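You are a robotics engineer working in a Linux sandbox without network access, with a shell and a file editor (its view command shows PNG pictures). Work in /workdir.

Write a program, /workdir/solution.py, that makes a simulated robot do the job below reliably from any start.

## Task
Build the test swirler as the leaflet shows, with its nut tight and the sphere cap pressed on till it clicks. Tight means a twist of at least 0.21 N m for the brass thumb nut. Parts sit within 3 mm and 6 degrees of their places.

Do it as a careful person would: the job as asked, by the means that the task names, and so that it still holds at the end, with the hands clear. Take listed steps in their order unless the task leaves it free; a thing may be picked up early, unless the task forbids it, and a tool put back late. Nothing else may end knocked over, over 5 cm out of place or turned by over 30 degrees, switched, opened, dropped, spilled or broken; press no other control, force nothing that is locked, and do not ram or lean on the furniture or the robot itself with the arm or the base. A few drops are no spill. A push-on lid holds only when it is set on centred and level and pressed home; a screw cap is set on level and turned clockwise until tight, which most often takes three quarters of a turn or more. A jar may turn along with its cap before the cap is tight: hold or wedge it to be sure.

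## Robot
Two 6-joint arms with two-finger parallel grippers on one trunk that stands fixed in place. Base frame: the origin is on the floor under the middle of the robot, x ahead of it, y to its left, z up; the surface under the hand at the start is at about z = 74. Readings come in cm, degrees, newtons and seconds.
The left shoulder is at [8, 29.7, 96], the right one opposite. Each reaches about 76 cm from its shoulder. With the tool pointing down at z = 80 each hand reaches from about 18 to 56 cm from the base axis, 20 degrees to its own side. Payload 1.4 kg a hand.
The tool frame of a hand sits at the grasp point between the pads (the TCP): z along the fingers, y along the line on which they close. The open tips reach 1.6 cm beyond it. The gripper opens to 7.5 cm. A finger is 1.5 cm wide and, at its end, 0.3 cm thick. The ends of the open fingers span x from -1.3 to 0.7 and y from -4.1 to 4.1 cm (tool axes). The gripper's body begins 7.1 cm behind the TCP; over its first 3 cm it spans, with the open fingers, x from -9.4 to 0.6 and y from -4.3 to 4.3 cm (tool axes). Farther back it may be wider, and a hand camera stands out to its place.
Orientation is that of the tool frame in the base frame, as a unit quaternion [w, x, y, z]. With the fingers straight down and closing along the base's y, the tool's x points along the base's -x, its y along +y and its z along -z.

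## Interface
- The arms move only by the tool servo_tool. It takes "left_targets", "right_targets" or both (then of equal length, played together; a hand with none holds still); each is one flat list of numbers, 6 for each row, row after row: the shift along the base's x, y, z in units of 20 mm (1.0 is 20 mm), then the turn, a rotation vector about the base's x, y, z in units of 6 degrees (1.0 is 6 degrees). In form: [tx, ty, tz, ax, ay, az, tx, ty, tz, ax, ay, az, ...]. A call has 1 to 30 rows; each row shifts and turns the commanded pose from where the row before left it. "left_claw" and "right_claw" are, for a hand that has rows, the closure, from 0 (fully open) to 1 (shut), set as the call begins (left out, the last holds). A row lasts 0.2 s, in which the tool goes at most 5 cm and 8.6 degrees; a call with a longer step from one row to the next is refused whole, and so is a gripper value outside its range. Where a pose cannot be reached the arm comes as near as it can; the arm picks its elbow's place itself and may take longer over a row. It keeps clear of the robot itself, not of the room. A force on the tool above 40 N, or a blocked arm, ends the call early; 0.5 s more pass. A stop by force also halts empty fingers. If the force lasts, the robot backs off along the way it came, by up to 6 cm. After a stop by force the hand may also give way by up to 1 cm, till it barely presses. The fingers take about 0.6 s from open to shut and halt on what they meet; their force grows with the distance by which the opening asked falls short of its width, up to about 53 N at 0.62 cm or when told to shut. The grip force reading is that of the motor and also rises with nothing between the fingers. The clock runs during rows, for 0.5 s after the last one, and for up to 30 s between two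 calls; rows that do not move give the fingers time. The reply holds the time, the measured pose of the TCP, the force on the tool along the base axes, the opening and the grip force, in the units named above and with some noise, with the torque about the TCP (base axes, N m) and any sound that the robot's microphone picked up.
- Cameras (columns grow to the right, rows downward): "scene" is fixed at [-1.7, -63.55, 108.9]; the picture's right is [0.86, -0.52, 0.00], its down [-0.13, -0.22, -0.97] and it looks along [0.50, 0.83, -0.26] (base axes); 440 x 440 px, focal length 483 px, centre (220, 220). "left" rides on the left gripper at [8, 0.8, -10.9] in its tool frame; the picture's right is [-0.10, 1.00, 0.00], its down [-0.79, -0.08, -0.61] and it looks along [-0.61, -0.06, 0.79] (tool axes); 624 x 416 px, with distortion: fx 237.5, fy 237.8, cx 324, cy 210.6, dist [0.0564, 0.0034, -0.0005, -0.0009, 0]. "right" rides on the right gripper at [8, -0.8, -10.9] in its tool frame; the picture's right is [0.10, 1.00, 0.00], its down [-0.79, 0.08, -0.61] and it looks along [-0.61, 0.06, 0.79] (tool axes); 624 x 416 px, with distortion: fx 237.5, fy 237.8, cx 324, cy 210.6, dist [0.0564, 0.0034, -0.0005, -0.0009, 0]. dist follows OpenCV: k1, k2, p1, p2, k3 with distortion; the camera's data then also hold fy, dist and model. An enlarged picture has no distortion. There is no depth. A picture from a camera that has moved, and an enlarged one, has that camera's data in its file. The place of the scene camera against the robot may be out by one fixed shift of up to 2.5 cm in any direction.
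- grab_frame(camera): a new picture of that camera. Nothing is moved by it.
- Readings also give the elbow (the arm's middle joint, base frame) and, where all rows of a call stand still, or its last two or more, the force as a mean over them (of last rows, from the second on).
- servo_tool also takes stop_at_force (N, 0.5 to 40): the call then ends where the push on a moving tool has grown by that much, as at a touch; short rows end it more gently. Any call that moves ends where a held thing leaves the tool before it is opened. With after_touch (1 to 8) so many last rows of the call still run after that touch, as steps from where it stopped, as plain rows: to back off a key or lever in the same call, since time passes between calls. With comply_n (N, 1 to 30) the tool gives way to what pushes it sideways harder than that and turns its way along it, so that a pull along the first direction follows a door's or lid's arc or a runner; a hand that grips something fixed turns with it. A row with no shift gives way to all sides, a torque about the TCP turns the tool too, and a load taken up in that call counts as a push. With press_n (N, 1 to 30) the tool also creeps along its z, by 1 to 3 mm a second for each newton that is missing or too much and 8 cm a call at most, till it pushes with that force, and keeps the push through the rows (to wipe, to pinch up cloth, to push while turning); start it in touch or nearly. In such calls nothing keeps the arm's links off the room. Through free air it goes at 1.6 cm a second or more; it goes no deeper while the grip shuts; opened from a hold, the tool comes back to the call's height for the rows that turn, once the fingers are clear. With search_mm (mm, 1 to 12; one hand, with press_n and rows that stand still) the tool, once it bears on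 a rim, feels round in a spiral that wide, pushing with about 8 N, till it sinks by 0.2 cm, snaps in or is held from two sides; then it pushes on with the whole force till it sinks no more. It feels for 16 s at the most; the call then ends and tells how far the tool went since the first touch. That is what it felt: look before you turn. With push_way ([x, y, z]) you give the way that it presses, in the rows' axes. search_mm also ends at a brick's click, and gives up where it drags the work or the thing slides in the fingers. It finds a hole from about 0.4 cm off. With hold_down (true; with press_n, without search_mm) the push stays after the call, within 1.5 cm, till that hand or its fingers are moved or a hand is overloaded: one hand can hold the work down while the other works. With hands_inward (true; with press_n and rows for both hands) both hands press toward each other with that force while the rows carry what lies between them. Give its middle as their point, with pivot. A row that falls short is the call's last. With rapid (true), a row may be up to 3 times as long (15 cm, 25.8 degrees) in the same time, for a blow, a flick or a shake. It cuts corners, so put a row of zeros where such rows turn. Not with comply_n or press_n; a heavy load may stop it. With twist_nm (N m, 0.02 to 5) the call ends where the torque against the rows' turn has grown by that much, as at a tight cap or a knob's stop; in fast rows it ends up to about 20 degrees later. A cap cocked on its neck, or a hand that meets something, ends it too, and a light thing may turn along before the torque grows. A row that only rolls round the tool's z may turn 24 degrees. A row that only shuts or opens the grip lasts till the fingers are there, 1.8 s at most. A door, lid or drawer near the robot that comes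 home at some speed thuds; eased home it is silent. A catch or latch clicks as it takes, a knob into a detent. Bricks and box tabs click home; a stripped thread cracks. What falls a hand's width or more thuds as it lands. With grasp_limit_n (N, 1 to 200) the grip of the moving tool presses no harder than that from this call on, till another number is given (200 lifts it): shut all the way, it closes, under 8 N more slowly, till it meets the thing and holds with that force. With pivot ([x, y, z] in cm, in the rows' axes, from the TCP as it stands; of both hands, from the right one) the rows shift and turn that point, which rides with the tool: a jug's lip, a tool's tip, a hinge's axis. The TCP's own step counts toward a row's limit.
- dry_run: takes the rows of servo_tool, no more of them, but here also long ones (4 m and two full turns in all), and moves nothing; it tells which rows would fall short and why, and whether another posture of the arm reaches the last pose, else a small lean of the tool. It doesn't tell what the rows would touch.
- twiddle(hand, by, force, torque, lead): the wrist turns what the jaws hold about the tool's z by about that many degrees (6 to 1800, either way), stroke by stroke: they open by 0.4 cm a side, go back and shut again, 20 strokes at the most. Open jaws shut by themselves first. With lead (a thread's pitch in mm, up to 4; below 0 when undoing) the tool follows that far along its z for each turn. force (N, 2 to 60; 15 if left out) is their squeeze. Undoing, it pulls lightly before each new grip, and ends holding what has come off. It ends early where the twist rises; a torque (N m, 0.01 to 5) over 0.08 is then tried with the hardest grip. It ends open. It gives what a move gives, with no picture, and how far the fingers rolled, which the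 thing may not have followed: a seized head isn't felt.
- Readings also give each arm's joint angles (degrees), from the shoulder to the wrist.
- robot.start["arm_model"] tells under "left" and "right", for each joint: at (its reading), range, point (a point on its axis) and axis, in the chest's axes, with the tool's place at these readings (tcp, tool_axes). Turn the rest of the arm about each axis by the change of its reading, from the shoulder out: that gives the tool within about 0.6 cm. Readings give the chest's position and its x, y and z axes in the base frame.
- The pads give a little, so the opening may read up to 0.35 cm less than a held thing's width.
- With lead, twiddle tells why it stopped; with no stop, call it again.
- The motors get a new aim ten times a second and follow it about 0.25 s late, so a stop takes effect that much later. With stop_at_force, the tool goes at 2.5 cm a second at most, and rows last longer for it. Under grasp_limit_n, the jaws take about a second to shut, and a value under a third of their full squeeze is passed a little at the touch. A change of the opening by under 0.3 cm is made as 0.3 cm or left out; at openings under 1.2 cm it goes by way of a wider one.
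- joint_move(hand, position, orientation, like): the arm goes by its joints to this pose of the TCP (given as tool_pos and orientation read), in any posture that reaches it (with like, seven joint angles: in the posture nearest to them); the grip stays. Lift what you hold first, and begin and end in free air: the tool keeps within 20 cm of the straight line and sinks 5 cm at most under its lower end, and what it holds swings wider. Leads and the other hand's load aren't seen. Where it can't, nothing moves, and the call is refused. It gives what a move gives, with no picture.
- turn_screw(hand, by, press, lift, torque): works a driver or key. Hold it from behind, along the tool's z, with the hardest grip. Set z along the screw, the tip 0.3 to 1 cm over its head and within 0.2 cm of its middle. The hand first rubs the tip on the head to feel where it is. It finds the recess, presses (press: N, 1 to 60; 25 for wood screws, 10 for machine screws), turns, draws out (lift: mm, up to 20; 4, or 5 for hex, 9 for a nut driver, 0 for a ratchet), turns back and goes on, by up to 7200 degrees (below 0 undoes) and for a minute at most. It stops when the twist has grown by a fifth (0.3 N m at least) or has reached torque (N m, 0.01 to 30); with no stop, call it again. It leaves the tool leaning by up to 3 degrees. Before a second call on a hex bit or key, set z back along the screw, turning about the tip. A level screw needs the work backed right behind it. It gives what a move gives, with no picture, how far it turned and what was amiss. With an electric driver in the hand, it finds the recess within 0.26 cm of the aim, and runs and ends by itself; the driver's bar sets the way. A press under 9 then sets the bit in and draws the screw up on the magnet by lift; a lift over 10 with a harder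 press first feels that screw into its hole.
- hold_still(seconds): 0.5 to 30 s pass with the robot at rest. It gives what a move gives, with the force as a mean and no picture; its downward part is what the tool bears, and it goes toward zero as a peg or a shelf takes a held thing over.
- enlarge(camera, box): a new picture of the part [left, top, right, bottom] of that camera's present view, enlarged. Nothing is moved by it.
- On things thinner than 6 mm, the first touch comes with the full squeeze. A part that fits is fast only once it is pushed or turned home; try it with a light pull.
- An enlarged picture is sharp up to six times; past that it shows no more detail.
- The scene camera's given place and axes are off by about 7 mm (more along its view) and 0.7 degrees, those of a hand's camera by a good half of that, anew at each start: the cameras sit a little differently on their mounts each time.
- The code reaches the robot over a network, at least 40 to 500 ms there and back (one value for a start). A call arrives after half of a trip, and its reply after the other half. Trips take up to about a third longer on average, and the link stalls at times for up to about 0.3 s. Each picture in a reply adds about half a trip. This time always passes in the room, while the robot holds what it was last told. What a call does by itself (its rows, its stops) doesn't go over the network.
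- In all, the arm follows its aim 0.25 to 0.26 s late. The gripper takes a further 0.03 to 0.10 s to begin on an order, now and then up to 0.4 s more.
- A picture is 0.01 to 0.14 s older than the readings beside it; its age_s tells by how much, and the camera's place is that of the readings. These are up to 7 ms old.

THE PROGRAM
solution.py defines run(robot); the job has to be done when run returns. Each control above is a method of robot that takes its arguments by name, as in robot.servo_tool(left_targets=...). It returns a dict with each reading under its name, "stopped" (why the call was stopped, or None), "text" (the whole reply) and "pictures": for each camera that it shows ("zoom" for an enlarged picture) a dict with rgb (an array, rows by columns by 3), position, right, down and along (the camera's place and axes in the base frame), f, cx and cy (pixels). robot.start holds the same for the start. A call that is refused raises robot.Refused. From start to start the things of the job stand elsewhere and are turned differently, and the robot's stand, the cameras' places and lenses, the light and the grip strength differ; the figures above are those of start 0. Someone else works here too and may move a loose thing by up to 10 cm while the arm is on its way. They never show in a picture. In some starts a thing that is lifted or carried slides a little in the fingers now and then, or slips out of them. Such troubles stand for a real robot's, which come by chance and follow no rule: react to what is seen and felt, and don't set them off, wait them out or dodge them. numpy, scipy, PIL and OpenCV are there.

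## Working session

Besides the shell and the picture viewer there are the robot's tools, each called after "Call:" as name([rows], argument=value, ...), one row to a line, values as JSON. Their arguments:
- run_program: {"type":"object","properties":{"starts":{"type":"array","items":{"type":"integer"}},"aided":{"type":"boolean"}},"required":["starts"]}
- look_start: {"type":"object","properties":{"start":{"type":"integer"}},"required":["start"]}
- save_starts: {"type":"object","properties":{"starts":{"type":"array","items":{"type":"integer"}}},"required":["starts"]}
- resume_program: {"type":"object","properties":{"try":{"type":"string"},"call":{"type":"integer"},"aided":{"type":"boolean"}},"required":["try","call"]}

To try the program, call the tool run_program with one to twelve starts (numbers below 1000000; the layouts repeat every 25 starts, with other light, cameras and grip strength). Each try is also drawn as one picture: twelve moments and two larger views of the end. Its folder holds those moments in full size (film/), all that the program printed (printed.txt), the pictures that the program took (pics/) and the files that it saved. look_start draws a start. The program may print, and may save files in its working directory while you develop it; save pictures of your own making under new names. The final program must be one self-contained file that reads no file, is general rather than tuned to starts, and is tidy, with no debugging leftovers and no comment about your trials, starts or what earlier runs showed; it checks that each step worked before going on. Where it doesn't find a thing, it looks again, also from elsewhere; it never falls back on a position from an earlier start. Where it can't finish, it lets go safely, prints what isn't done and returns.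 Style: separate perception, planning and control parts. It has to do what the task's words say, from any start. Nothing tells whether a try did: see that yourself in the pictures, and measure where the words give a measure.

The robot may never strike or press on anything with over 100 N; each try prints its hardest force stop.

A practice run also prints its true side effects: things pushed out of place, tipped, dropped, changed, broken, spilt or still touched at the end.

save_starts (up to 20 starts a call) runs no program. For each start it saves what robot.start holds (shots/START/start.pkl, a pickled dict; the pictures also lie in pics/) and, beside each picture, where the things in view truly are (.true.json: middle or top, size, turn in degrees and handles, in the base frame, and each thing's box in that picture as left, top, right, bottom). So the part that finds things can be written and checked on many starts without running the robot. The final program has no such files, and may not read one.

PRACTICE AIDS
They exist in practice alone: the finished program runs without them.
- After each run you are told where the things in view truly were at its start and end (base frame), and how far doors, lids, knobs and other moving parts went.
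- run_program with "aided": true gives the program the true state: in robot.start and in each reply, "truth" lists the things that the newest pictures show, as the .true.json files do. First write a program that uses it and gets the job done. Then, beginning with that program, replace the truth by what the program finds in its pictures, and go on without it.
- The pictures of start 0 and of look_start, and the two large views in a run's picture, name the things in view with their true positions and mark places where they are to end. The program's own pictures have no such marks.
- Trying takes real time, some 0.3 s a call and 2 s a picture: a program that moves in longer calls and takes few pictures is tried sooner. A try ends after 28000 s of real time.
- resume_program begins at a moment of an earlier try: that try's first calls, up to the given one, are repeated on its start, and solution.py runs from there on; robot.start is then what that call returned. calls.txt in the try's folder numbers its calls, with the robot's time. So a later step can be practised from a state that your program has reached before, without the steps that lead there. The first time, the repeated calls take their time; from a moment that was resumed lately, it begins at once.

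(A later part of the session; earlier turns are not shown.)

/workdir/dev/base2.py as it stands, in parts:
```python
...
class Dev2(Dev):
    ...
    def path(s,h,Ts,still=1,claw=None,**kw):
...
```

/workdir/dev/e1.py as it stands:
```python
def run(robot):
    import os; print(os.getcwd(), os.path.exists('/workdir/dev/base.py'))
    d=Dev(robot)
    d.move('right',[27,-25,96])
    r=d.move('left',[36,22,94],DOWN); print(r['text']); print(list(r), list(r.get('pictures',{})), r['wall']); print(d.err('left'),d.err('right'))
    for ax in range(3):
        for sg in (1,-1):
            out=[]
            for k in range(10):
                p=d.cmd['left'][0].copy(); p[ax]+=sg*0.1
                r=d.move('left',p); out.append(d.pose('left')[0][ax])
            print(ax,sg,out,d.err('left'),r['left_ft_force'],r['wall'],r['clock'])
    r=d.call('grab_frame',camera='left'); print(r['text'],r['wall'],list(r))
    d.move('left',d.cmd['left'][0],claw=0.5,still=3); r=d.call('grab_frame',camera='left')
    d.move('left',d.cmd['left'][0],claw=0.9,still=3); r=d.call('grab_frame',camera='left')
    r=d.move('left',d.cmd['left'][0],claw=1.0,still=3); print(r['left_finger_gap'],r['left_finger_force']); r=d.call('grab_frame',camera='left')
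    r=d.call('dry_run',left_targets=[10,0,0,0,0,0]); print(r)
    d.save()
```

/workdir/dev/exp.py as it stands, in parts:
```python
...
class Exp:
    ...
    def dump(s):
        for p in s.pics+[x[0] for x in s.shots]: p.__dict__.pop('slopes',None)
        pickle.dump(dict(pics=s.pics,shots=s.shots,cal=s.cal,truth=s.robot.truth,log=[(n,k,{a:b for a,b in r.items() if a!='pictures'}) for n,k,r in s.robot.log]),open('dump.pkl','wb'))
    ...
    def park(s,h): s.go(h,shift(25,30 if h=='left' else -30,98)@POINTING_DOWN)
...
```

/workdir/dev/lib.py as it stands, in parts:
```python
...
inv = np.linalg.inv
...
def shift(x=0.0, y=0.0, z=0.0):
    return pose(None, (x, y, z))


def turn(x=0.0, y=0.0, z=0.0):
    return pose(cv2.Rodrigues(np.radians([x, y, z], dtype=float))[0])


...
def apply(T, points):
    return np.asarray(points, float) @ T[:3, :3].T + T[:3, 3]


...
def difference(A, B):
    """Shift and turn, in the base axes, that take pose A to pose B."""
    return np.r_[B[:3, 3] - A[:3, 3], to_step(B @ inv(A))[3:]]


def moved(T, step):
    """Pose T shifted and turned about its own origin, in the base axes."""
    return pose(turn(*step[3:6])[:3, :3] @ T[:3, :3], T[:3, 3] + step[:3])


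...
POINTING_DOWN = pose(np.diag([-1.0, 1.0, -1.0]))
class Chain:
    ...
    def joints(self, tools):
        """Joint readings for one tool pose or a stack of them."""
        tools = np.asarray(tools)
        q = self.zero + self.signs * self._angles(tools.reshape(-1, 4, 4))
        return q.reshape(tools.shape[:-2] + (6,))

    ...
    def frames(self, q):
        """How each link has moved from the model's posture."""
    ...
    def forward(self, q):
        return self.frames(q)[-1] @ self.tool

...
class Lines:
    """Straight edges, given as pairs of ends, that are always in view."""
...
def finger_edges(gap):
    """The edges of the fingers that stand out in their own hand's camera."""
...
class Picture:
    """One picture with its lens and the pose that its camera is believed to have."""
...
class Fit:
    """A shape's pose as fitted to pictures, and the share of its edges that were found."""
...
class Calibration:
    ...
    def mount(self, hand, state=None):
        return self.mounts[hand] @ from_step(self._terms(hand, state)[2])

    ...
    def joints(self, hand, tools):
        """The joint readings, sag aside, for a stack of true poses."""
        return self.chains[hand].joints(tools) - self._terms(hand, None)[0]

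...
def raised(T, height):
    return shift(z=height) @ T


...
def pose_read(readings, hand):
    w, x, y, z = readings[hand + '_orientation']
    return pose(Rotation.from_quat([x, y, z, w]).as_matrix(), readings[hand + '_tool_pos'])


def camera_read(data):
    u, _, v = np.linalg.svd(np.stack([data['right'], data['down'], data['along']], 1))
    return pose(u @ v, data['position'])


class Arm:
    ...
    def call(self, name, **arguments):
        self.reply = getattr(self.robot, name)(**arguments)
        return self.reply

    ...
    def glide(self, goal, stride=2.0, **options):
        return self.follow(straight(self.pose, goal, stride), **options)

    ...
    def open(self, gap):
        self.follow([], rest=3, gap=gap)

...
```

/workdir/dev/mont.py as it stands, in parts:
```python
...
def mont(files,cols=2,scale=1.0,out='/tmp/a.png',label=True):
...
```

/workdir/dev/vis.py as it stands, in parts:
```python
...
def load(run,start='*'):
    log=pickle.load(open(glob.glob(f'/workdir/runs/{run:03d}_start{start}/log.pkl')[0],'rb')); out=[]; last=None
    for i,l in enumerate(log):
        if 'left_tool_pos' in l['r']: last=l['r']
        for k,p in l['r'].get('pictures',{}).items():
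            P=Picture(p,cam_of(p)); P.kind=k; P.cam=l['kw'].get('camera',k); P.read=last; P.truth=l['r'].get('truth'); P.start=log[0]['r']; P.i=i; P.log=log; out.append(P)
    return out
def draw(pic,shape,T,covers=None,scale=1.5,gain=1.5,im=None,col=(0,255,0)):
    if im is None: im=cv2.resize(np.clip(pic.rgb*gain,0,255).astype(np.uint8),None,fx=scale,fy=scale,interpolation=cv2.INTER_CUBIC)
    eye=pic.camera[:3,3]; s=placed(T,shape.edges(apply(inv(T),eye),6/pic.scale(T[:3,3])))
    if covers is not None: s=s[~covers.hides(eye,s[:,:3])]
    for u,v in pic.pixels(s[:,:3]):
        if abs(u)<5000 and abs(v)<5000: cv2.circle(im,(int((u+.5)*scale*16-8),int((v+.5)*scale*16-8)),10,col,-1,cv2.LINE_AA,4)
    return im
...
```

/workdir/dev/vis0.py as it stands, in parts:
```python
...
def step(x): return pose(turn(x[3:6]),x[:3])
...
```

```bash
cd /workdir; cat dev/exp.py dev/vis.py dev/mont.py dev/build.sh; cat /tmp/lay.py; ls runs; ls runs/009_start8 | head -30; ls shots
```

```text
from lib import *
import lib, pickle
np.set_printoptions(precision=2,suppress=True,linewidth=170)
NAMES={'plate':PLATE,'hub':HUB,'vane':VANE,'shroud':SHROUD,'plug':PLUG,'collar':COLLAR,'nut':NUT,'cap':CAP}
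def truth_pose(t):
    k=NAMES[t['name'].split()[-1]]
    return k, shift(*t['centre'])@turn(z=t['yaw'])@turn(y=-t['tilt'])@shift(z=-k.height/2)
def note(*a): print(lib.SPY.n,*[np.round(x,2) if isinstance(x,(np.ndarray,float)) else x for x in a])
lib.note=note
_fit=Eyes.fit
def fit(self,arm,picture,thing,*a,**k):
    import vis,os
    f=_fit(self,arm,picture,thing,*a,**k); note('  fit',thing.kind.name,f.support,f.count,f.step)
    os.makedirs('fits',exist_ok=True)
    im=vis.draw(picture,f.shape,f.pose,f.covers,scale=1,gain=1.3); cv2.putText(im,'%d %s %.2f'%(lib.SPY.n,thing.kind.name,f.support),(4,16),0,.6,(255,255,0),2)
    cv2.imwrite('fits/%04d_%s.jpg'%(lib.SPY.n,thing.kind.name.split()[-1]),im[...,::-1]); return f
Eyes.fit=fit
def ours(ts): return [t for t in ts if t['name'] in ('brass thumb nut', 'clamp collar', 'neck plug', 'sphere cap', 'swirler back plate', 'swirler hub', 'swirler shroud', 'swirler vane')]
class Spy:
    def __init__(s,robot): s.r=robot; s.start=robot.start; s.Refused=robot.Refused; s.log=[]; s.truth=robot.start.get('truth'); s.n=0
    def __getattr__(s,name):
        def f(**kw):
            r=getattr(s.r,name)(**kw); s.n+=1; s.truth=r.get('truth',s.truth); s.log.append((name,kw,r)); return r
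        return f
class Exp:
    def __init__(s,robot,state=None):
        s.robot=robot=Spy(robot); st=robot.start
        if state: 
            s.cal,s.world,s.start,s.arms=pickle.load(open(state,'rb'))
            for a in s.arms.values(): a.robot=robot; a.reply=st if 'left_tool_pos' in st else a.reply
            K={k.name:k for k in (*NAMES.values(),RACK)}
            for t in s.world.things: t.kind=K[t.kind]
            robot.start=s.start
        else:
            chains={h:Chain(st['arm_model'][h],np.array(st['chest position'])) for h in HANDS}
            s.cal=Calibration(chains,{h:inv(pose_read(st,h))@camera_read(st['pictures'][h]) for h in HANDS})
            s.arms={h:Arm(robot,h,s.cal) for h in HANDS}; s.world=World(); s.start=st
        s.plan=Planner(s.world,s.cal); s.pics=[]; s.shots=[]; s.eyes=Eyes(s.world,s.cal); s.H=Handler(s.arms,s.world,s.plan,s.eyes); lib.SPY=robot
    def save(s,fn='state.pkl'):
        K=[t.kind for t in s.world.things]
        for t in s.world.things: t.kind=t.kind.name
        for a in s.arms.values(): a.robot=None
        pickle.dump((s.cal,s.world,s.start,s.arms),open(fn,'wb')); print('saved',fn,'at call',s.robot.n)
        for t,k in zip(s.world.things,K): t.kind=k
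        for a in s.arms.values(): a.robot=s.robot
    def tell(s,name):
        return [(t['centre'],t['yaw'],t['tilt']) for t in s.robot.truth if t['name'].endswith(name)]
    def dump(s):
        for p in s.pics+[x[0] for x in s.shots]: p.__dict__.pop('slopes',None)
        pickle.dump(dict(pics=s.pics,shots=s.shots,cal=s.cal,truth=s.robot.truth,log=[(n,k,{a:b for a,b in r.items() if a!='pictures'}) for n,k,r in s.robot.log]),open('dump.pkl','wb'))
    def go(s,h,T): s.H.travel(s.arms[h],T); return True
    def covers(s,h,thing):
        a=s.arms[h]
        return Group([(hand_shape(a.gap),a.pose)]+[(t.kind.shape,t.pose) for t in s.world.things if t is not thing and norm(t.middle-thing.middle)<t.kind.reach+thing.kind.reach+5])
    def shot(s,h,thing,slack):
        P=apply(thing.pose,thing.kind.points); P=P+unit(P-thing.middle)*slack
        return s.arms[h].picture(P)
    def fingers(s,h):
        a=s.arms[h]
        for gap,d in ((5.5,[.5]*3+[.7]*3),(2.8,[.1]*3+[.5]*3)):
            a.open(gap); p=a.picture(apply(a.pose,[[0,y,z] for y in(-4.5,4.5) for z in (3,-3)])); p.camera=s.cal.mount(h)
            f=Fit([p],finger_edges(a.gap),np.eye(4),d); print(h,'fingers',round(f.support,2),s.cal.learn_fingers(h,inv(p.camera)@f.pose,f.information),round(s.cal.surprise),end='; ')
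    def sight(s,h,rough=False,first=False):
        plate=s.world.all(PLATE)[0]; p=s.shot(h,plate,4 if rough else 1); cov=s.covers(h,plate)
        f=max((Fit([p],PLATE.shape,plate.pose@turn(z=a),[2,2,1,2.5,2.5,4] if rough else [.5,.5,.5,1,1,1.5],cov) for a in ((-15,-5,5,15) if rough else (0,))),key=lambda f:f.support)
        if f.support<.55:
            print('weak %.2f'%f.support,end='; '); return s.sight(h,True,first) if not rough else False
        if first: s.cal.put_plate(f.pose)
        ok=s.cal.learn_plate(h,p.read,inv(p.camera)@f.pose,f.information); plate.put(s.cal.plate())
        print('%.2f/%d%s'%(f.support,s.cal.surprise,'' if ok else 'X'),end=' '); return ok
    def park(s,h): s.go(h,shift(25,30 if h=='left' else -30,98)@POINTING_DOWN)
    def whole(s,h):
        p=s.arms[h].picture(); p.hand=h; p.gap=s.arms[h].gap; p.truth=s.robot.truth; s.pics.append(p)
    def calibrate(s):
        k,T=truth_pose([t for t in s.robot.truth if 'back plate' in t['name']][0]); plate=Thing(k,T); s.world.things.append(plate); first=True
        s.park('right'); rng=np.random.default_rng(0)
        for h,side in (('left',1),('right',-1)):
            s.fingers(h); s.arms[h].open(7.5); base=s.cal.chains[h].base; views=[]
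            for _ in range(3000):
                eye=np.r_[rng.uniform(22,50),rng.uniform(-25,25),rng.uniform(100,112)]
                T=aimed(eye,plate.pose[:3,3],heading(plate.pose[:2,3]-base)+rng.uniform(-100,100))
                pts=apply(T,hand_points(7.5))
                if s.plan.joint_room(h,T)>8 and pts[:,2].min()>90 and pts[:,0].max()<60 and abs(pts[:,1]).max()<36 and norm(eye-plate.middle)<42: views.append(T)
                if len(views)>=60: break
            q=s.cal.joints(h,np.array(views)); q=q/[1,1,1,1,1,3]; pick=[int(np.argmin(norm(q-q.mean(0),axis=1)))]
            while len(pick)<7: pick.append(int(np.argmax(norm(q[:,None]-q[pick],axis=2).min(1))))
            pick=pick[:1]+sorted(pick[1:],key=lambda i:q[i,5])
            for n,i in enumerate(pick):
                s.go(h,views[i]); 
                if s.sight(h,n<3,first): first=False
                s.whole(h)
            for eye,tg in (((24,26,110),(36,34,74)),((36,26,110),(58,36,74)),((24,14,108),(36,4,74))):
                T=aimed(np.array(eye)*[1,side,1],np.array(tg)*[1,side,1],0)
                if s.plan.joint_room(h,T)>3: s.go(h,T); s.whole(h)
                else: print('unreach',eye)
            s.park(h); print()
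        for t in ours(s.robot.truth):
            k,T=truth_pose(t)
            if k is PLATE: corr=plate.pose@turn(z=40*round((t['yaw']-heading(plate.pose[:3,0]))/40))@inv(T); print('frame',to_step(corr@T)[[0,1,5]],to_step(T)[[0,1,5]])
        s.corr=corr
    def seed(s,truth):
        for t in ours(truth):
            k,T=truth_pose(t)
            if k is not PLATE: s.world.things.append(Thing(k,s.corr@T))
        v=s.world.all(VANE); R=v[0].pose.copy(); R[:3,3]=np.mean([t.pose[:3,3] for t in v],0); R[2,3]=74
        rack=Thing(RACK,R@shift(.378,.844)); s.world.things.append(rack)
        for t,S in zip(v,RACK_SLOTS): t.put(rack.pose@S@SUNK,rack)
import glob, pickle
from lib import *
from base import quatR
from mont import mont
np.set_printoptions(precision=3,suppress=True,linewidth=170)
def cam_of(d):
    u,_,v=np.linalg.svd(np.stack([d['right'],d['down'],d['along']],1)); return pose(u@v,d['position'])
def load(run,start='*'):
    log=pickle.load(open(glob.glob(f'/workdir/runs/{run:03d}_start{start}/log.pkl')[0],'rb')); out=[]; last=None
    for i,l in enumerate(log):
        if 'left_tool_pos' in l['r']: last=l['r']
        for k,p in l['r'].get('pictures',{}).items():
            P=Picture(p,cam_of(p)); P.kind=k; P.cam=l['kw'].get('camera',k); P.read=last; P.truth=l['r'].get('truth'); P.start=log[0]['r']; P.i=i; P.log=log; out.append(P)
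    return out
def draw(pic,shape,T,covers=None,scale=1.5,gain=1.5,im=None,col=(0,255,0)):
    if im is None: im=cv2.resize(np.clip(pic.rgb*gain,0,255).astype(np.uint8),None,fx=scale,fy=scale,interpolation=cv2.INTER_CUBIC)
    eye=pic.camera[:3,3]; s=placed(T,shape.edges(apply(inv(T),eye),6/pic.scale(T[:3,3])))
    if covers is not None: s=s[~covers.hides(eye,s[:,:3])]
    for u,v in pic.pixels(s[:,:3]):
        if abs(u)<5000 and abs(v)<5000: cv2.circle(im,(int((u+.5)*scale*16-8),int((v+.5)*scale*16-8)),10,col,-1,cv2.LINE_AA,4)
    return im
def mkplate(rc=4.7,ang=30,L=3.66,W=.56,c=.1,H=1.4,top=13.55,rimc=.04,rodc=.1,R=7.0):
    body=Turned([(0,0),(R,0),(R,H-rimc),(R-rimc,H),(.4,H),(.4,top-rodc),(.4-rodc,top),(0,top)],unmarked=(4,))
    return Drilled(body,Slots([turn(z=40*k)@shift(rc,0,H)@turn(z=ang) for k in range(9)],L,W,c))
def score(pic,shape,T,covers=None,width=.8):
    f=Fit.__new__(Fit); f.shape=shape; f.guess=T; f.step=np.zeros(6); f.covers=covers
    px,n,_=f._samples(pic); o=np.arange(-3,3.01,.25); s,e=pic.edges_across(px,n,o)
    return (s*np.exp(-.5*(e/width)**2)).max(1).mean()
def refine(make,g,steps,items,rounds=3,doubt=(.05,.05,.05,.3,.3,.3)):
    """items: list of [pics, pose, covers]"""
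    for r in range(rounds):
        sh=make(**g)
        for it in items: it[1]=Fit(it[0],sh,it[1],it[3] if len(it)>3 else doubt,it[2]).pose
        for k,d in steps.items():
            ks=np.arange(-3,4); sc=[]
            for j in ks:
                sh=make(**{**g,k:g[k]+j*d}); sc.append(np.mean([score(p,sh,it[1],it[2]) for it in items for p in it[0]]))
            sc=np.array(sc); i=int(np.argmax(sc)); o=0
            if 0<i<6: o=.5*(sc[i-1]-sc[i+1])/(sc[i-1]-2*sc[i]+sc[i+1])
            g[k]=round(float(g[k]+(ks[i]+o)*d),3)
        print(g,round(sc.max(),3),flush=True)
    return g
import sys
from PIL import Image, ImageDraw
def mont(files,cols=2,scale=1.0,out='/tmp/a.png',label=True):
    ims=[Image.open(f).convert('RGB') if isinstance(f,str) else Image.fromarray(f) for f in files]
    ims=[i.resize((int(i.width*scale),int(i.height*scale)),Image.LANCZOS) for i in ims]
    w=max(i.width for i in ims); h=max(i.height for i in ims)
    rows=(len(ims)+cols-1)//cols
    m=Image.new('RGB',(w*min(cols,len(ims)),h*rows))
    for k,i in enumerate(ims):
        if label and isinstance(files[k],str): ImageDraw.Draw(i).text((3,3),files[k].split('/')[-1],fill=(255,255,0))
        m.paste(i,(w*(k%cols),h*(k//cols)))
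    m.save(out)
if __name__=='__main__':
    mont(sys.argv[3:],int(sys.argv[1]),float(sys.argv[2]))
#!/bin/bash
cd /workdir; cat src/[a-z]_*.py > dev/lib.py
import json,glob,pickle,sys
import numpy as np
for s in map(int,sys.argv[1:]):
    th={}
    for c in ('scene','left','right'):
        for t in json.load(open(f'shots/{s}/pics/000_{c}.true.json'))['things']:
            th[(t['name'],tuple(t['centre']))]=t
    st=pickle.load(open(f'shots/{s}/start.pkl','rb'))
    print('start',s,'L',st['left_tool_pos'],'R',st['right_tool_pos'],'chest',st['chest position'],'scene',np.round(st['pictures']['scene']['position'],1))
    v=[t for t in th.values() if t['name']=='swirler vane']
    if v: print('   vanes',len(v),np.mean([t['centre'] for t in v],0).round(1),v[0]['size'],set(t['yaw'] for t in v),v[0]['foot_top_z'])
    print('   '+'; '.join(f"{t['name'].split()[-1]} {t['centre']} {t['size']} y{t['yaw']:.0f} t{t['tilt']}" for t in sorted(th.values(),key=lambda t:t['name']) if t['name']!='swirler vane'))
002_start0
003_start0
004_start0
005_start0
006_start0
006_start2
006_start8
007_start0
007_start7
007_start9
008_start10
008_start8
009_start8
calls.txt
dump.pkl
film
film.png
fits
pics
printed.txt
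s0.pkl
s1.pkl
s2.pkl
solution.py
0
1
10
11
2
3
4
5
6
7
8
9
```

View /workdir/start0/pics/000_scene.png

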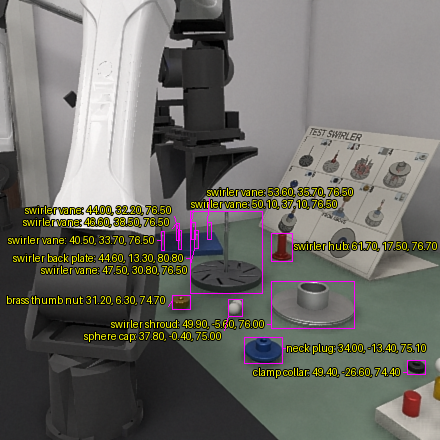

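```bash
cd /workdir; cat runs/009_start8/printed.txt | cut -c1-260; ls runs/009_start8/fits; sed -n 60,125p runs/009_start8/calls.txt | cut -c1-170; python3 dev/mont.py 3 0.8 runs/009_start8/fits/*.jpg
```

```text
left fingers 0.89 True 5; left fingers 0.86 True 1; 0.75/0 0.71/2 0.79/13 0.80/11 0.80/10 0.80/6 0.78/3 
right fingers 0.92 True 1; right fingers 0.9 True 0; 0.81/853X 0.84/7 0.83/4 0.86/4 0.85/37 0.80/16 0.84/12 
frame [49.99  6.08 85.2 ] [49.9  7.2 87. ]
saved s0.pkl at call 67
67 == back plate left 0.94 w 0.8 [  0.26   0.   -11.47   0.   -15.     0.  ]
70   fit back plate 0.81 985 [-0.14 -0.04 -0.06 -0.16  0.04 -0.1 ]
77 shut back plate 0.73 0.8 [ 0.09  0.02  0.16 -0.02 -0.24  0.28]
78 lifted [-3.8, 2.2, -13.4]
80   fit back plate 0.73 1360 [ 0.03 -0.15  0.17  0.64 -4.25  2.62]
80 held True
85 mouth [ 0.06 -0.03  0.31  0.04  0.01  0.06] [0.6, -0.5, -15.1]
86 down True [ 0.01 -0.02  0.09  0.04  0.01  0.06] [1.8, -1.3, -12.8]
88 [([44.8, 12.0, 80.8], 91.0, 0)]
saved s1.pkl at call 88
88 == hub left 1.44 w 2.0 [-0.42  0.   -5.61  0.   25.    0.  ]
91   fit hub 0.87 823 [-0.63  0.09 -0.1   0.31  0.76  0.  ]
98 shut hub 1.85 2.0 [-0.01  0.07 -0.03 -0.05 -0.09  0.06]
99 lifted [-3.6, -1.9, -0.5]
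102   fit hub 0.74 1021 [-0.09 -0.25 -0.06  0.11  0.08  0.2 ]
102 held True
103   fit back plate 0.8 861 [-0.09  0.26 -0.02  0.04 -0.15 -0.2 ]
108 mouth [-0.08 -0.08 12.46  0.01  0.08  0.04] [1.1, -2.4, 0.0]
110 down True [-0.15 -0.2   0.18 -0.14 -0.18 -0.14] [1.6, -1.2, -0.7]
112 [([44.8, 12.0, 78.1], -148.0, 0)] [([44.8, 12.0, 80.8], 91.0, 0)]
saved s2.pkl at call 112
112 == vane left 0.4 w 0.5 [ 0.   0.  -3.8  0.   0.   0. ]
Traceback (most recent call last):
  File "solution.py", line 23, in run
    v=move(e,[t for t in e.world.all(VANE) if t.host is not plate],Target(plate,seats,VANE.travel))
  File "solution.py", line 8, in move
    a=e.H.take(tr); note('lifted',a.reply[a.hand+'_ft_force'])
  File "/workdir/dev/lib.py", line 1158, in take
    self.travel(arm, raised(thing.pose @ grip.pose, Planner.APPROACH))
    ~~~~~~~~~~~^^^^^^^^^^^^^^^^^^^^^^^^^^^^^^^^^^^^^^^^^^^^^^^^^^^^^^^
  File "/workdir/dev/lib.py", line 1140, in travel
    raise Trouble('no free way')
lib.Trouble: no free way
0070_plate.jpg
0080_plate.jpg
0091_hub.jpg
0102_hub.jpg
0103_plate.jpg
60 78.5 s grab_frame
61 82.4 s servo_tool
62 82.5 s grab_frame
63 84.5 s servo_tool
64 84.6 s grab_frame
65 87.6 s servo_tool
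66 87.7 s grab_frame
67 90.3 s servo_tool
68 92.0 s servo_tool
69 96.2 s servo_tool
70 96.2 s enlarge
71 97.6 s servo_tool
72 99.2 s servo_tool
73 100.0 s servo_tool
74 100.8 s servo_tool
75 101.6 s servo_tool
76 102.4 s servo_tool
77 104.4 s servo_tool
78 106.0 s servo_tool
79 107.3 s servo_tool
80 107.5 s enlarge
81 109.0 s servo_tool
82 109.8 s servo_tool
83 110.5 s servo_tool
84 111.3 s servo_tool
85 112.1 s servo_tool
86 113.1 s servo_tool
87 114.3 s servo_tool
88 115.7 s servo_tool
89 117.3 s servo_tool
90 121.6 s servo_tool
91 121.7 s enlarge
92 122.8 s servo_tool
93 124.6 s servo_tool
94 125.4 s servo_tool
95 126.2 s servo_tool
96 127.0 s servo_tool
97 127.8 s servo_tool
98 129.8 s servo_tool
99 131.3 s servo_tool
100 138.1 s servo_tool
101 140.3 s servo_tool
102 140.3 s enlarge
103 140.8 s enlarge
104 142.3 s servo_tool
105 143.1 s servo_tool
106 143.9 s servo_tool
107 144.7 s servo_tool
108 145.4 s servo_tool
109 152.1 s servo_tool
110 153.0 s servo_tool
111 154.4 s servo_tool
112 155.8 s servo_tool
113 157.5 s servo_tool
```

View /tmp/a.png

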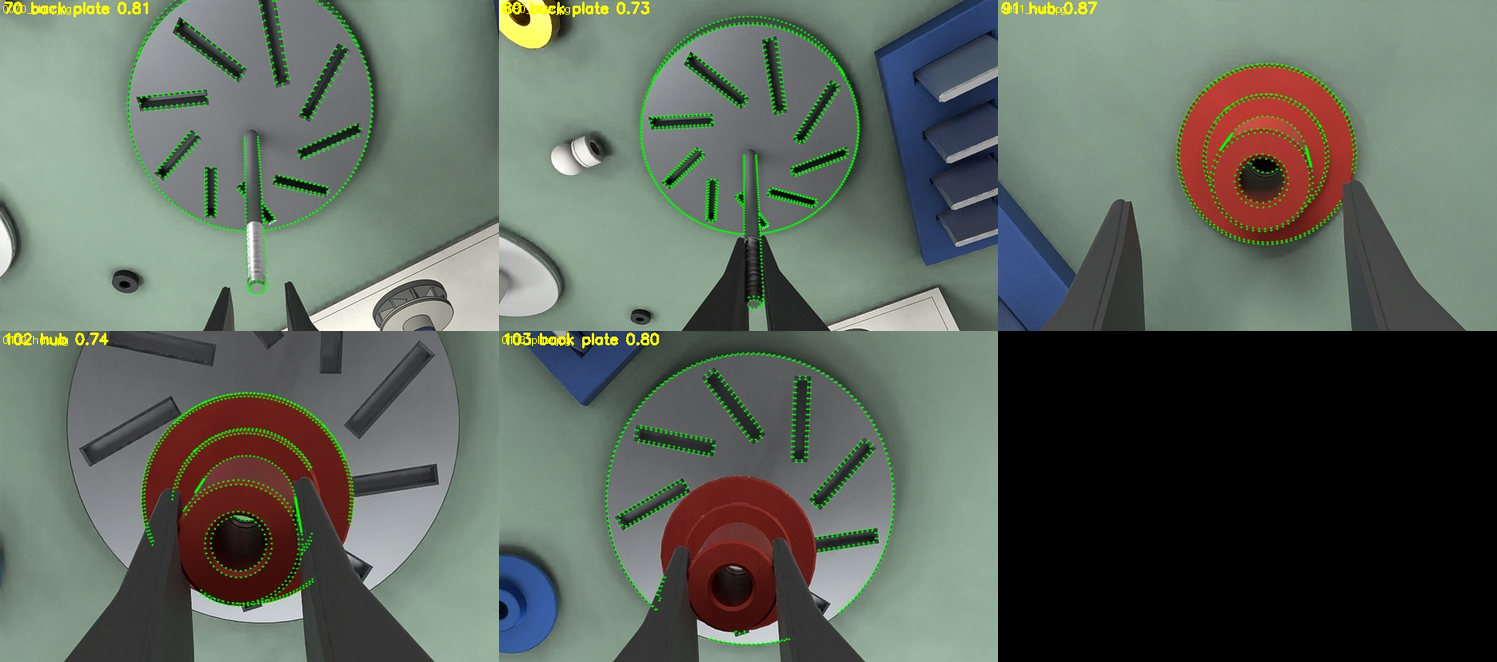

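```bash
cd /workdir; ls runs/009_start8/pics | tail -12; cat runs/009_start8/pics/$(ls runs/009_start8/pics | grep json | tail -1) | head -c 600; cat > /tmp/g1.py <<'E'
import sys; sys.path.insert(0,'/workdir/dev')
from exp import *
import json,glob,vis
from PIL import Image
from mont import mont
d=pickle.load(open('runs/009_start8/dump.pkl','rb')); cal=d['cal']
print(cal.state[:36].reshape(2,3,6))
print(np.sqrt(np.diag(cal.spread))[:36].reshape(2,3,6))
ims=[]
gap=7.5
log=d['log']
for f in sorted(glob.glob('runs/009_start8/pics/*.png')):
    n=int(f.split('/')[-1].split('_')[0])
    if n<1: continue
    name,kw,r=log[n-1]
    if kw.get('camera')!='left': continue
    for k in range(n-1,-1,-1):
        if 'left_finger_gap' in log[k][2]: gap=log[k][2]['left_finger_gap']; break
    data=json.load(open(f.replace('.png','.json'))); data['rgb']=np.array(Image.open(f).convert('RGB'))
    try: p=Picture(data,cal.mount('left'))
    except Exception as e: print(data.keys()); raise
    ft=Fit([p],finger_edges(gap),np.eye(4),[.3,.3,.3,.01,.01,.01])
    print(n,name,gap,round(ft.support,2),ft.count,ft.step[:3])
E
python3 /tmp/g1.py
```

```text
080_right.json
080_right.png
086_zoom.json
086_zoom.png
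098_zoom.json
098_zoom.png
111_zoom.json
111_zoom.png
124_zoom.json
124_zoom.png
125_zoom.json
125_zoom.png
{"position": [47.28, 13.43, 108.15], "right": [0.6598, -0.7489, -0.0614], "down": [-0.7155, -0.6511, 0.2534], "along": [-0.2297, -0.1233, -0.9654], "f": 862.8, "cx": 284.9, "cy": 368.5, "age_s": 0.038}[[[ 1.431  0.311  0.232 -1.104  0.831  0.348]
  [ 0.     0.001 -0.115  0.02  -0.461  0.   ]
  [-0.216 -0.005 -0.972 -0.531 -0.028 -0.48 ]]

 [[-0.634  0.551 -0.059  2.501  2.11  -4.01 ]
  [ 0.     0.01  -0.038  0.051 -0.019  0.   ]
  [ 0.038 -0.385  0.176  0.095 -0.204  0.317]]]
[[[0.114 0.25  0.51  0.131 0.07  0.171]
  [0.    0.017 0.084 0.123 0.135 0.   ]
  [0.042 0.032 0.044 0.07  0.111 0.117]]

 [[0.091 0.277 0.535 0.143 0.084 0.176]
  [0.    0.02  0.085 0.115 0.134 0.   ]
  [0.041 0.032 0.044 0.067 0.107 0.117]]]
11 enlarge 7.48 0.98 60 [-0.026 -0.023 -0.037]
14 enlarge 7.48 0.98 60 [-0.016 -0.025 -0.056]
17 enlarge 7.48 0.0 0 [0. 0. 0.]
18 grab_frame 7.48 0.98 60 [-0.021 -0.026 -0.034]
21 grab_frame 7.48 0.0 0 [0. 0. 0.]
26 enlarge 7.48 0.93 60 [-0.017 -0.024 -0.045]
29 grab_frame 7.48 0.95 60 [-0.022 -0.024 -0.016]
33 grab_frame 7.48 0.92 60 [-0.017 -0.022 -0.028]
80 enlarge 0.73 0.19 60 [-0.004 -0.044  0.005]Traceback (most recent call last):
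  File "/tmp/g1.py", line 15, in <module>
    name,kw,r=log[n-1]
              ~~~^^^^^
IndexError: list index out of range
```

```bash
cd /workdir; cat > /tmp/g1.py <<'E'
import sys; sys.path.insert(0,'/workdir/dev')
from exp import *
import json,glob,vis
from PIL import Image
from mont import mont
d=pickle.load(open('runs/009_start8/dump.pkl','rb')); cal=d['cal']
ims=[]
log=d['log']
fs=[f for f in sorted(glob.glob('runs/009_start8/pics/*.png')) if not f.split('/')[-1].startswith('000')]
calls=[i for i,l in enumerate(log) if l[0] in('enlarge','grab_frame')]
print(len(fs),len(calls))
for f,i in zip(fs,calls):
    name,kw,r=log[i]
    if kw.get('camera')!='left': continue
    for k in range(i,-1,-1):
        if 'left_finger_gap' in log[k][2]: gap=log[k][2]['left_finger_gap']; ff=log[k][2]['left_finger_force']; break
    data=json.load(open(f.replace('.png','.json'))); data['rgb']=np.array(Image.open(f).convert('RGB'))
    p=Picture(data,cal.mount('left'))
    out=[]
    L=finger_edges(gap).lines
    for sub in (L[:4],L[4:]):
        ft=Fit([p],Lines(sub),np.eye(4),[.01,.3,.01,.01,.01,.01]); out.append((round(ft.support,2),ft.count,round(ft.step[1],3)))
    print(i+1,name,gap,ff,out)
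    if i>66: ims.append(vis.draw(p,finger_edges(gap),np.eye(4),scale=1,gain=1.8))
mont(ims,3,.8)
E
python3 /tmp/g1.py
```

```text
43 43
3 enlarge 5.49 0.0 [(np.float64(0.91), 74, np.float64(-0.037)), (np.float64(0.87), 76, np.float64(-0.032))]
5 enlarge 2.8 0.2 [(np.float64(0.85), 94, np.float64(-0.041)), (np.float64(0.75), 92, np.float64(-0.04))]
8 enlarge 7.48 0.1 [(np.float64(0.96), 32, np.float64(-0.049)), (np.float64(0.92), 24, np.float64(-0.011))]
9 grab_frame 7.48 0.1 [(np.float64(0.9), 30, np.float64(-0.046)), (np.float64(0.92), 30, np.float64(0.002))]
11 enlarge 7.48 0.1 [(0.0, 0, np.float64(0.0)), (0.0, 0, np.float64(0.0))]
12 grab_frame 7.48 0.1 [(np.float64(0.92), 30, np.float64(-0.045)), (np.float64(0.86), 30, np.float64(-0.005))]
14 enlarge 7.48 0.1 [(0.0, 0, np.float64(0.0)), (0.0, 0, np.float64(0.0))]
15 grab_frame 7.48 0.1 [(np.float64(0.93), 30, np.float64(-0.045)), (np.float64(0.93), 30, np.float64(-0.005))]
17 enlarge 7.48 0.2 [(0.0, 0, np.float64(0.0)), (0.0, 0, np.float64(0.0))]
18 grab_frame 7.48 0.2 [(np.float64(0.92), 30, np.float64(-0.046)), (np.float64(0.91), 30, np.float64(-0.005))]
20 enlarge 7.48 0.0 [(0.0, 0, np.float64(0.0)), (0.0, 0, np.float64(0.0))]
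21 grab_frame 7.48 0.0 [(np.float64(0.92), 30, np.float64(-0.043)), (np.float64(0.84), 30, np.float64(-0.005))]
23 enlarge 7.48 0.1 [(0.0, 0, np.float64(0.0)), (0.0, 0, np.float64(0.0))]
24 grab_frame 7.48 0.1 [(np.float64(0.96), 30, np.float64(-0.041)), (np.float64(0.91), 30, np.float64(-0.005))]
26 enlarge 7.48 0.1 [(np.float64(0.76), 10, np.float64(-0.05)), (0.0, 0, np.float64(0.0))]
27 grab_frame 7.48 0.1 [(np.float64(0.92), 30, np.float64(-0.038)), (np.float64(0.87), 30, np.float64(-0.006))]
29 grab_frame 7.48 0.1 [(np.float64(0.95), 30, np.float64(-0.042)), (np.float64(0.91), 30, np.float64(-0.009))]
31 grab_frame 7.48 0.0 [(np.float64(0.94), 30, np.float64(-0.046)), (np.float64(0.86), 30, np.float64(-0.002))]
33 grab_frame 7.48 0.1 [(np.float64(0.95), 30, np.float64(-0.036)), (np.float64(0.88), 30, np.float64(-0.005))]
70 enlarge 2.16 0.1 [(np.float64(0.92), 21, np.float64(-0.044)), (np.float64(0.94), 18, np.float64(-0.039))]
80 enlarge 0.73 57.6 [(np.float64(0.84), 35, np.float64(-0.047)), (np.float64(0.91), 33, np.float64(-0.032))]
91 enlarge 3.42 0.0 [(np.float64(0.77), 65, np.float64(-0.027)), (np.float64(0.78), 54, np.float64(-0.05))]
102 enlarge 1.85 57.9 [(np.float64(0.81), 76, np.float64(-0.046)), (np.float64(0.62), 68, np.float64(-0.064))]
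103 enlarge 1.85 57.9 [(np.float64(0.83), 51, np.float64(-0.047)), (np.float64(0.74), 45, np.float64(-0.054))]
```

View /tmp/a.png

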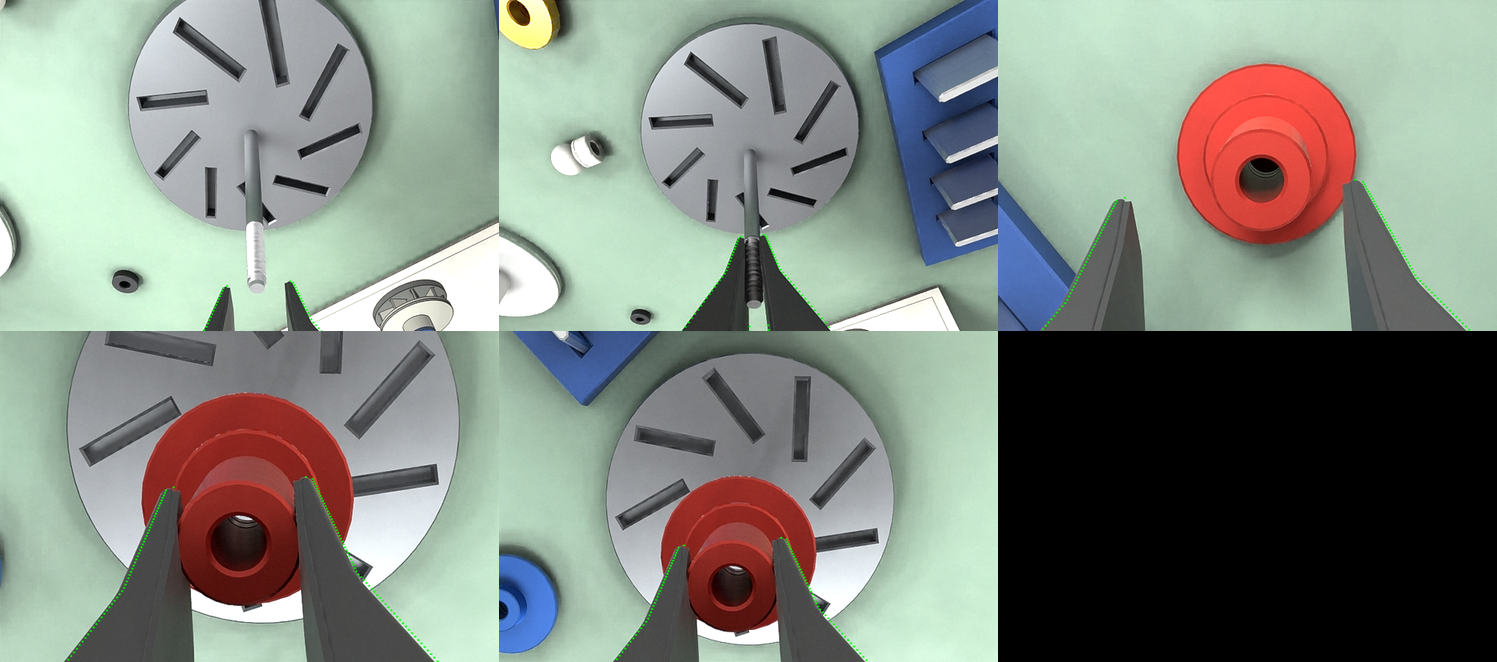

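```bash
cd /workdir; cat > /tmp/g2.py <<'E'
import sys; sys.path.insert(0,'/workdir/dev')
from exp import *
import json,glob
d=pickle.load(open('runs/009_start8/dump.pkl','rb')); cal=d['cal']; log=d['log']
fs=[f for f in sorted(glob.glob('runs/009_start8/pics/*.json')) if not f.split('/')[-1].startswith('000')]
calls=[i for i,l in enumerate(log) if l[0] in('enlarge','grab_frame')]
for f,i in zip(fs,calls):
    name,kw,r=log[i]; h=kw['camera']
    if h!='left' or name!='enlarge': continue
    for k in range(i-1,-1,-1):
        if log[k][0]=='servo_tool': last=log[k][2]; break
    data=json.load(open(f)); read=camera_read(data)@inv(cal.mounts[h])
    print(i+1,difference(pose_read(last,h),read),list(r.keys()) if i==2 else '')
def jac(ch,q):
    fr=ch.frames(q); tcp=ch.forward(q)[:3,3]; J=np.zeros((6,6))
    for i in range(6):
        a=fr[i][:3,:3]@ch.axes[i]; p=apply(fr[i],ch.points[i]); J[:3,i]=np.cross(a,tcp-p)/100; J[3:,i]=a
    return J
h='left'; ch=cal.chains[h]; aim=None
for i,(name,kw,r) in enumerate(log):
    if name!='servo_tool' or i<66: continue
    if aim is None: aim=pose_read(r,h); continue
    for row in np.reshape(kw.get('left_targets',[]),(-1,6)): aim=moved(aim,row*[2,2,2,6,6,6])
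    q=ch.joints(pose_read(r,h)); tau=jac(ch,q).T@np.r_[r['left_ft_force'],r['left_ft_torque']]
    print(i+1,len(kw['left_targets'])//6,ch.joints(aim)-q,tau,r['stopped'])
E
python3 /tmp/g2.py
```

```text
3 [-0.01  0.    0.   -0.01 -0.   -0.07] ['stopped', 'text', '3.25 times; it has an f, cx and cy of its own', 'truth']
5 [-0.01  0.01  0.   -0.01 -0.   -0.06] 
8 [-0.05 -0.09  0.01 -0.02  0.15 -0.26] 
11 [-0.2   0.05 -0.11  0.33  0.21  0.01] 
14 [-0.18 -0.   -0.07  0.11  0.07 -0.1 ] 
17 [-0.16  0.02 -0.06  0.1   0.1   0.03] 
20 [-0.    0.04  0.03  0.04  0.09 -0.01] 
23 [-0.    0.1   0.01 -0.06 -0.06  0.04] 
26 [ 0.01  0.11  0.02  0.03 -0.07  0.04] 
70 [-0.08 -0.02  0.01  0.05  0.16 -0.02] 
80 [-0.08 -0.08  0.01 -0.01  0.07 -0.13] 
91 [-0.02  0.1  -0.01  0.04 -0.06  0.07] 
102 [-0.2   0.08 -0.02  0.16  0.14 -0.07] 
103 [-0.2   0.08 -0.02  0.17  0.14 -0.06] 
68 3 [-0.1  -0.1  -0.05 -0.08 -0.11  0.01] [ 0.07  0.13  0.03 -0.17 -0.09  0.04] None
69 18 [-0.1   0.4  -0.11 -0.04 -0.43 -0.24] [ 0.35 -0.43 -0.48 -0.29 -0.12  0.03] None
71 1 [-0.14  0.2  -0.25 -0.13 -0.32 -0.08] [-0.08  1.19  1.9   1.49 -0.01  0.07] None
72 5 [ 0.05  0.16  0.4  -0.58 -0.17  0.08] [ 0.08  0.2   0.93  0.94 -0.02  0.06] None
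73 1 [-0.01  0.11  0.15 -0.36 -0.14  0.12] [ 0.02 -0.2  -0.14 -0.04  0.04 -0.01] None
74 1 [ 0.   -0.01  0.09 -0.27 -0.1   0.23] [-0.19  0.33  0.23  0.05  0.08  0.02] None
75 1 [-0.03  0.04 -0.09 -0.23 -0.06  0.29] [-0.05  0.02  0.24  0.26  0.02 -0.07] None
76 1 [ 0.03 -0.06  0.37 -0.57 -0.08 -0.05] [ 0.38  0.26  0.66  0.6  -0.1   0.01] None
77 6 [ 0.01  0.17 -0.01 -0.21 -0.22  0.09] [-0.06 -1.06 -1.13 -0.61  0.01 -0.01] None
78 5 [ 0.02 -2.62 -2.38  1.32 -0.26  0.19] [-0.04  6.58  4.43  0.99  0.15 -0.08] None
79 4 [-0.11 -4.93 -1.93 -0.77 -0.39 -0.08] [-0.04  5.93  2.74 -0.85  0.02 -0.05] None
81 2 [-0.16 -3.87 -3.42 -0.03 -0.18  0.2 ] [-0.17  6.48  4.65  0.75  0.12 -0.07] None
82 1 [-0.1  -4.05 -3.46 -0.04 -0.01  0.43] [-0.17  7.11  5.53  1.27  0.07 -0.04] None
83 1 [-0.14 -4.34 -2.94 -0.41 -0.02  0.29] [ 0.13  7.67  6.3   1.71 -0.05  0.06] None
84 1 [-0.15 -4.54 -2.54 -0.63 -0.09  0.22] [-0.26  6.    3.73  0.14  0.12 -0.03] None
85 1 [-0.16 -4.73 -2.23 -0.77 -0.14  0.17] [ 0.12  6.13  3.48 -0.17 -0.04 -0.03] None
86 2 [-0.19 -4.76 -1.53 -1.46 -0.2   0.09] [ 0.18  4.96  2.4  -0.59 -0.11  0.02] None
87 3 [-0.03  0.21  0.05 -0.46 -0.04  0.11] [-0.05 -0.    0.15  0.15 -0.02 -0.01] None
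88 4 [-0.05 -0.51 -0.23 -0.04 -0.05  0.07] [ 0.35  0.51  0.23 -0.07 -0.15  0.04] None
89 3 [-0.05 -0.49 -0.   -0.18 -0.07  0.08] [-0.02  0.04  0.1   0.07 -0.03 -0.  ] None
90 18 [ 0.27 -0.01  0.41 -0.63 -0.17  0.39] [-0.14 -0.33 -0.23  0.05 -0.06 -0.04] None
92 1 [ 0.27  0.07  0.53 -0.61 -0.2   0.32] [ 0.06 -0.3  -0.21  0.04 -0.11  0.04] None
93 6 [ 0.15  0.18  0.44 -0.66 -0.26  0.16] [-0.12 -0.3  -0.35 -0.13 -0.02  0.02] None
94 1 [ 0.23 -0.07  0.51 -0.77 -0.33  0.07] [-0.3  -0.29 -0.46 -0.21  0.04  0.09] None
95 1 [ 0.16 -0.41  0.39 -0.44 -0.15 -0.03] [-0.1   0.01  0.19  0.15  0.07 -0.05] None
96 1 [ 0.   -0.64  0.48 -0.46 -0.02  0.19] [-0.35 -0.08 -0.78 -0.63  0.06  0.1 ] None
97 1 [ 0.01 -0.75  0.56 -0.49 -0.13  0.14] [-0.23 -0.11 -0.27 -0.18  0.08  0.03] None
98 6 [ 0.14 -0.61  0.37 -0.31  0.02  0.29] [-0.15 -0.06 -0.25 -0.17  0.02  0.06] None
99 5 [-0.04 -0.66 -0.01  0.16 -0.16  0.23] [ 0.53  0.64  1.28  0.71 -0.02 -0.05] None
100 30 [-0.08  0.32 -0.67  0.26  0.1  -0.3 ] [ 0.03 -0.02  0.29  0.26 -0.09  0.05] None
101 8 [-0.02  0.69 -0.8   0.33  0.34 -0.35] [ 0.5   0.02 -0.3  -0.26 -0.1  -0.05] None
104 2 [-0.1   0.53 -0.77  0.12  0.37 -0.27] [-0.12 -0.    0.01  0.    0.02  0.02] None
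105 1 [ 0.04  0.5  -0.81  0.19  0.42 -0.01] [-0.09 -0.22  0.05  0.16  0.08  0.06] None
106 1 [ 0.01  0.52 -0.89  0.32  0.51  0.2 ] [-0.02  0.09  0.26  0.17 -0.04 -0.  ] None
107 1 [ 0.16  0.39 -0.87  0.35  0.54  0.15] [-0.41  0.86  1.71  1.02 -0.27  0.28] None
108 1 [ 0.02  0.3  -0.74  0.15  0.57 -0.05] [ 0.66 -0.05 -0.58 -0.48 -0.2  -0.05] None
109 30 [-0.18  0.55 -0.57 -0.21  0.5  -0.25] [ 0.04  0.2   0.18  0.06 -0.1   0.01] None
110 2 [-0.32  0.72 -0.65 -0.23  0.54 -0.27] [ 0.2   0.   -0.52 -0.39 -0.09 -0.12] None
111 3 [-0.18  0.72 -1.14  0.58  0.56 -0.17] [ 0.06 -0.04  0.04  0.05 -0.05 -0.  ] None
112 4 [-0.25  0.26 -0.93  0.5   0.5  -0.05] [ 0.06  0.32  0.07 -0.11 -0.14 -0.01] None
113 3 [-0.21  0.27 -0.87  0.31  0.44 -0.19] [-0.49  0.26  0.15  0.02  0.06 -0.01] None
```

```bash
cd /workdir
cat > solution.py <<'E'
import sys; sys.path.insert(0,'/workdir/dev')
from exp import *
def run(robot):
    e=Exp(robot); a=e.arms['left']; e.park('right'); rng=np.random.default_rng(1)
    def P(): return pose_read(a.reply,'left')
    for goal in (shift(40,15,100),shift(35,30,99)@turn(z=40)):
        goal=goal@POINTING_DOWN
        a.glide(goal,2.5); out=[difference(goal,P())[:3]]
        for k in range(4): a.call('hold_still',seconds=.5); out.append(difference(goal,P())[:3])
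        print('creep',*out)
    for rest in (0,2,4):
      for k in range(4):
        goal=shift(rng.uniform(33,44),rng.uniform(10,30),94)@turn(z=rng.uniform(-70,70))@POINTING_DOWN
        out=[]
        a.glide(raised(goal,5),2.5,rest=rest)
        for h,st in ((2.5,1),(1.2,.7),(.5,.4),(0,.25),(-.5,.25)):
            a.glide(raised(goal,h),st,rest=rest); out.append(difference(raised(goal,h),P())[:3])
        a.call('hold_still',seconds=1); out.append(difference(raised(goal,h),P()))
        print(rest,*out)
    for st in (.05,.1,.2):
        out=[]
        for k in (1,1,1,-1,-1,-1,-1):
            b=P(); a.glide(shift(0,k*st,0)@b,rest=3); out.append(difference(b,P())[1])
        print('y',st,np.array(out))
        out=[]
        for k in (1,1,1,-1,-1,-1,-1):
            b=P(); a.glide(shift(k*st,0,0)@b,rest=3); out.append(difference(b,P())[0])
        print('x',st,np.array(out))
E
bash dev/build.sh
```

```text
(no output)
```

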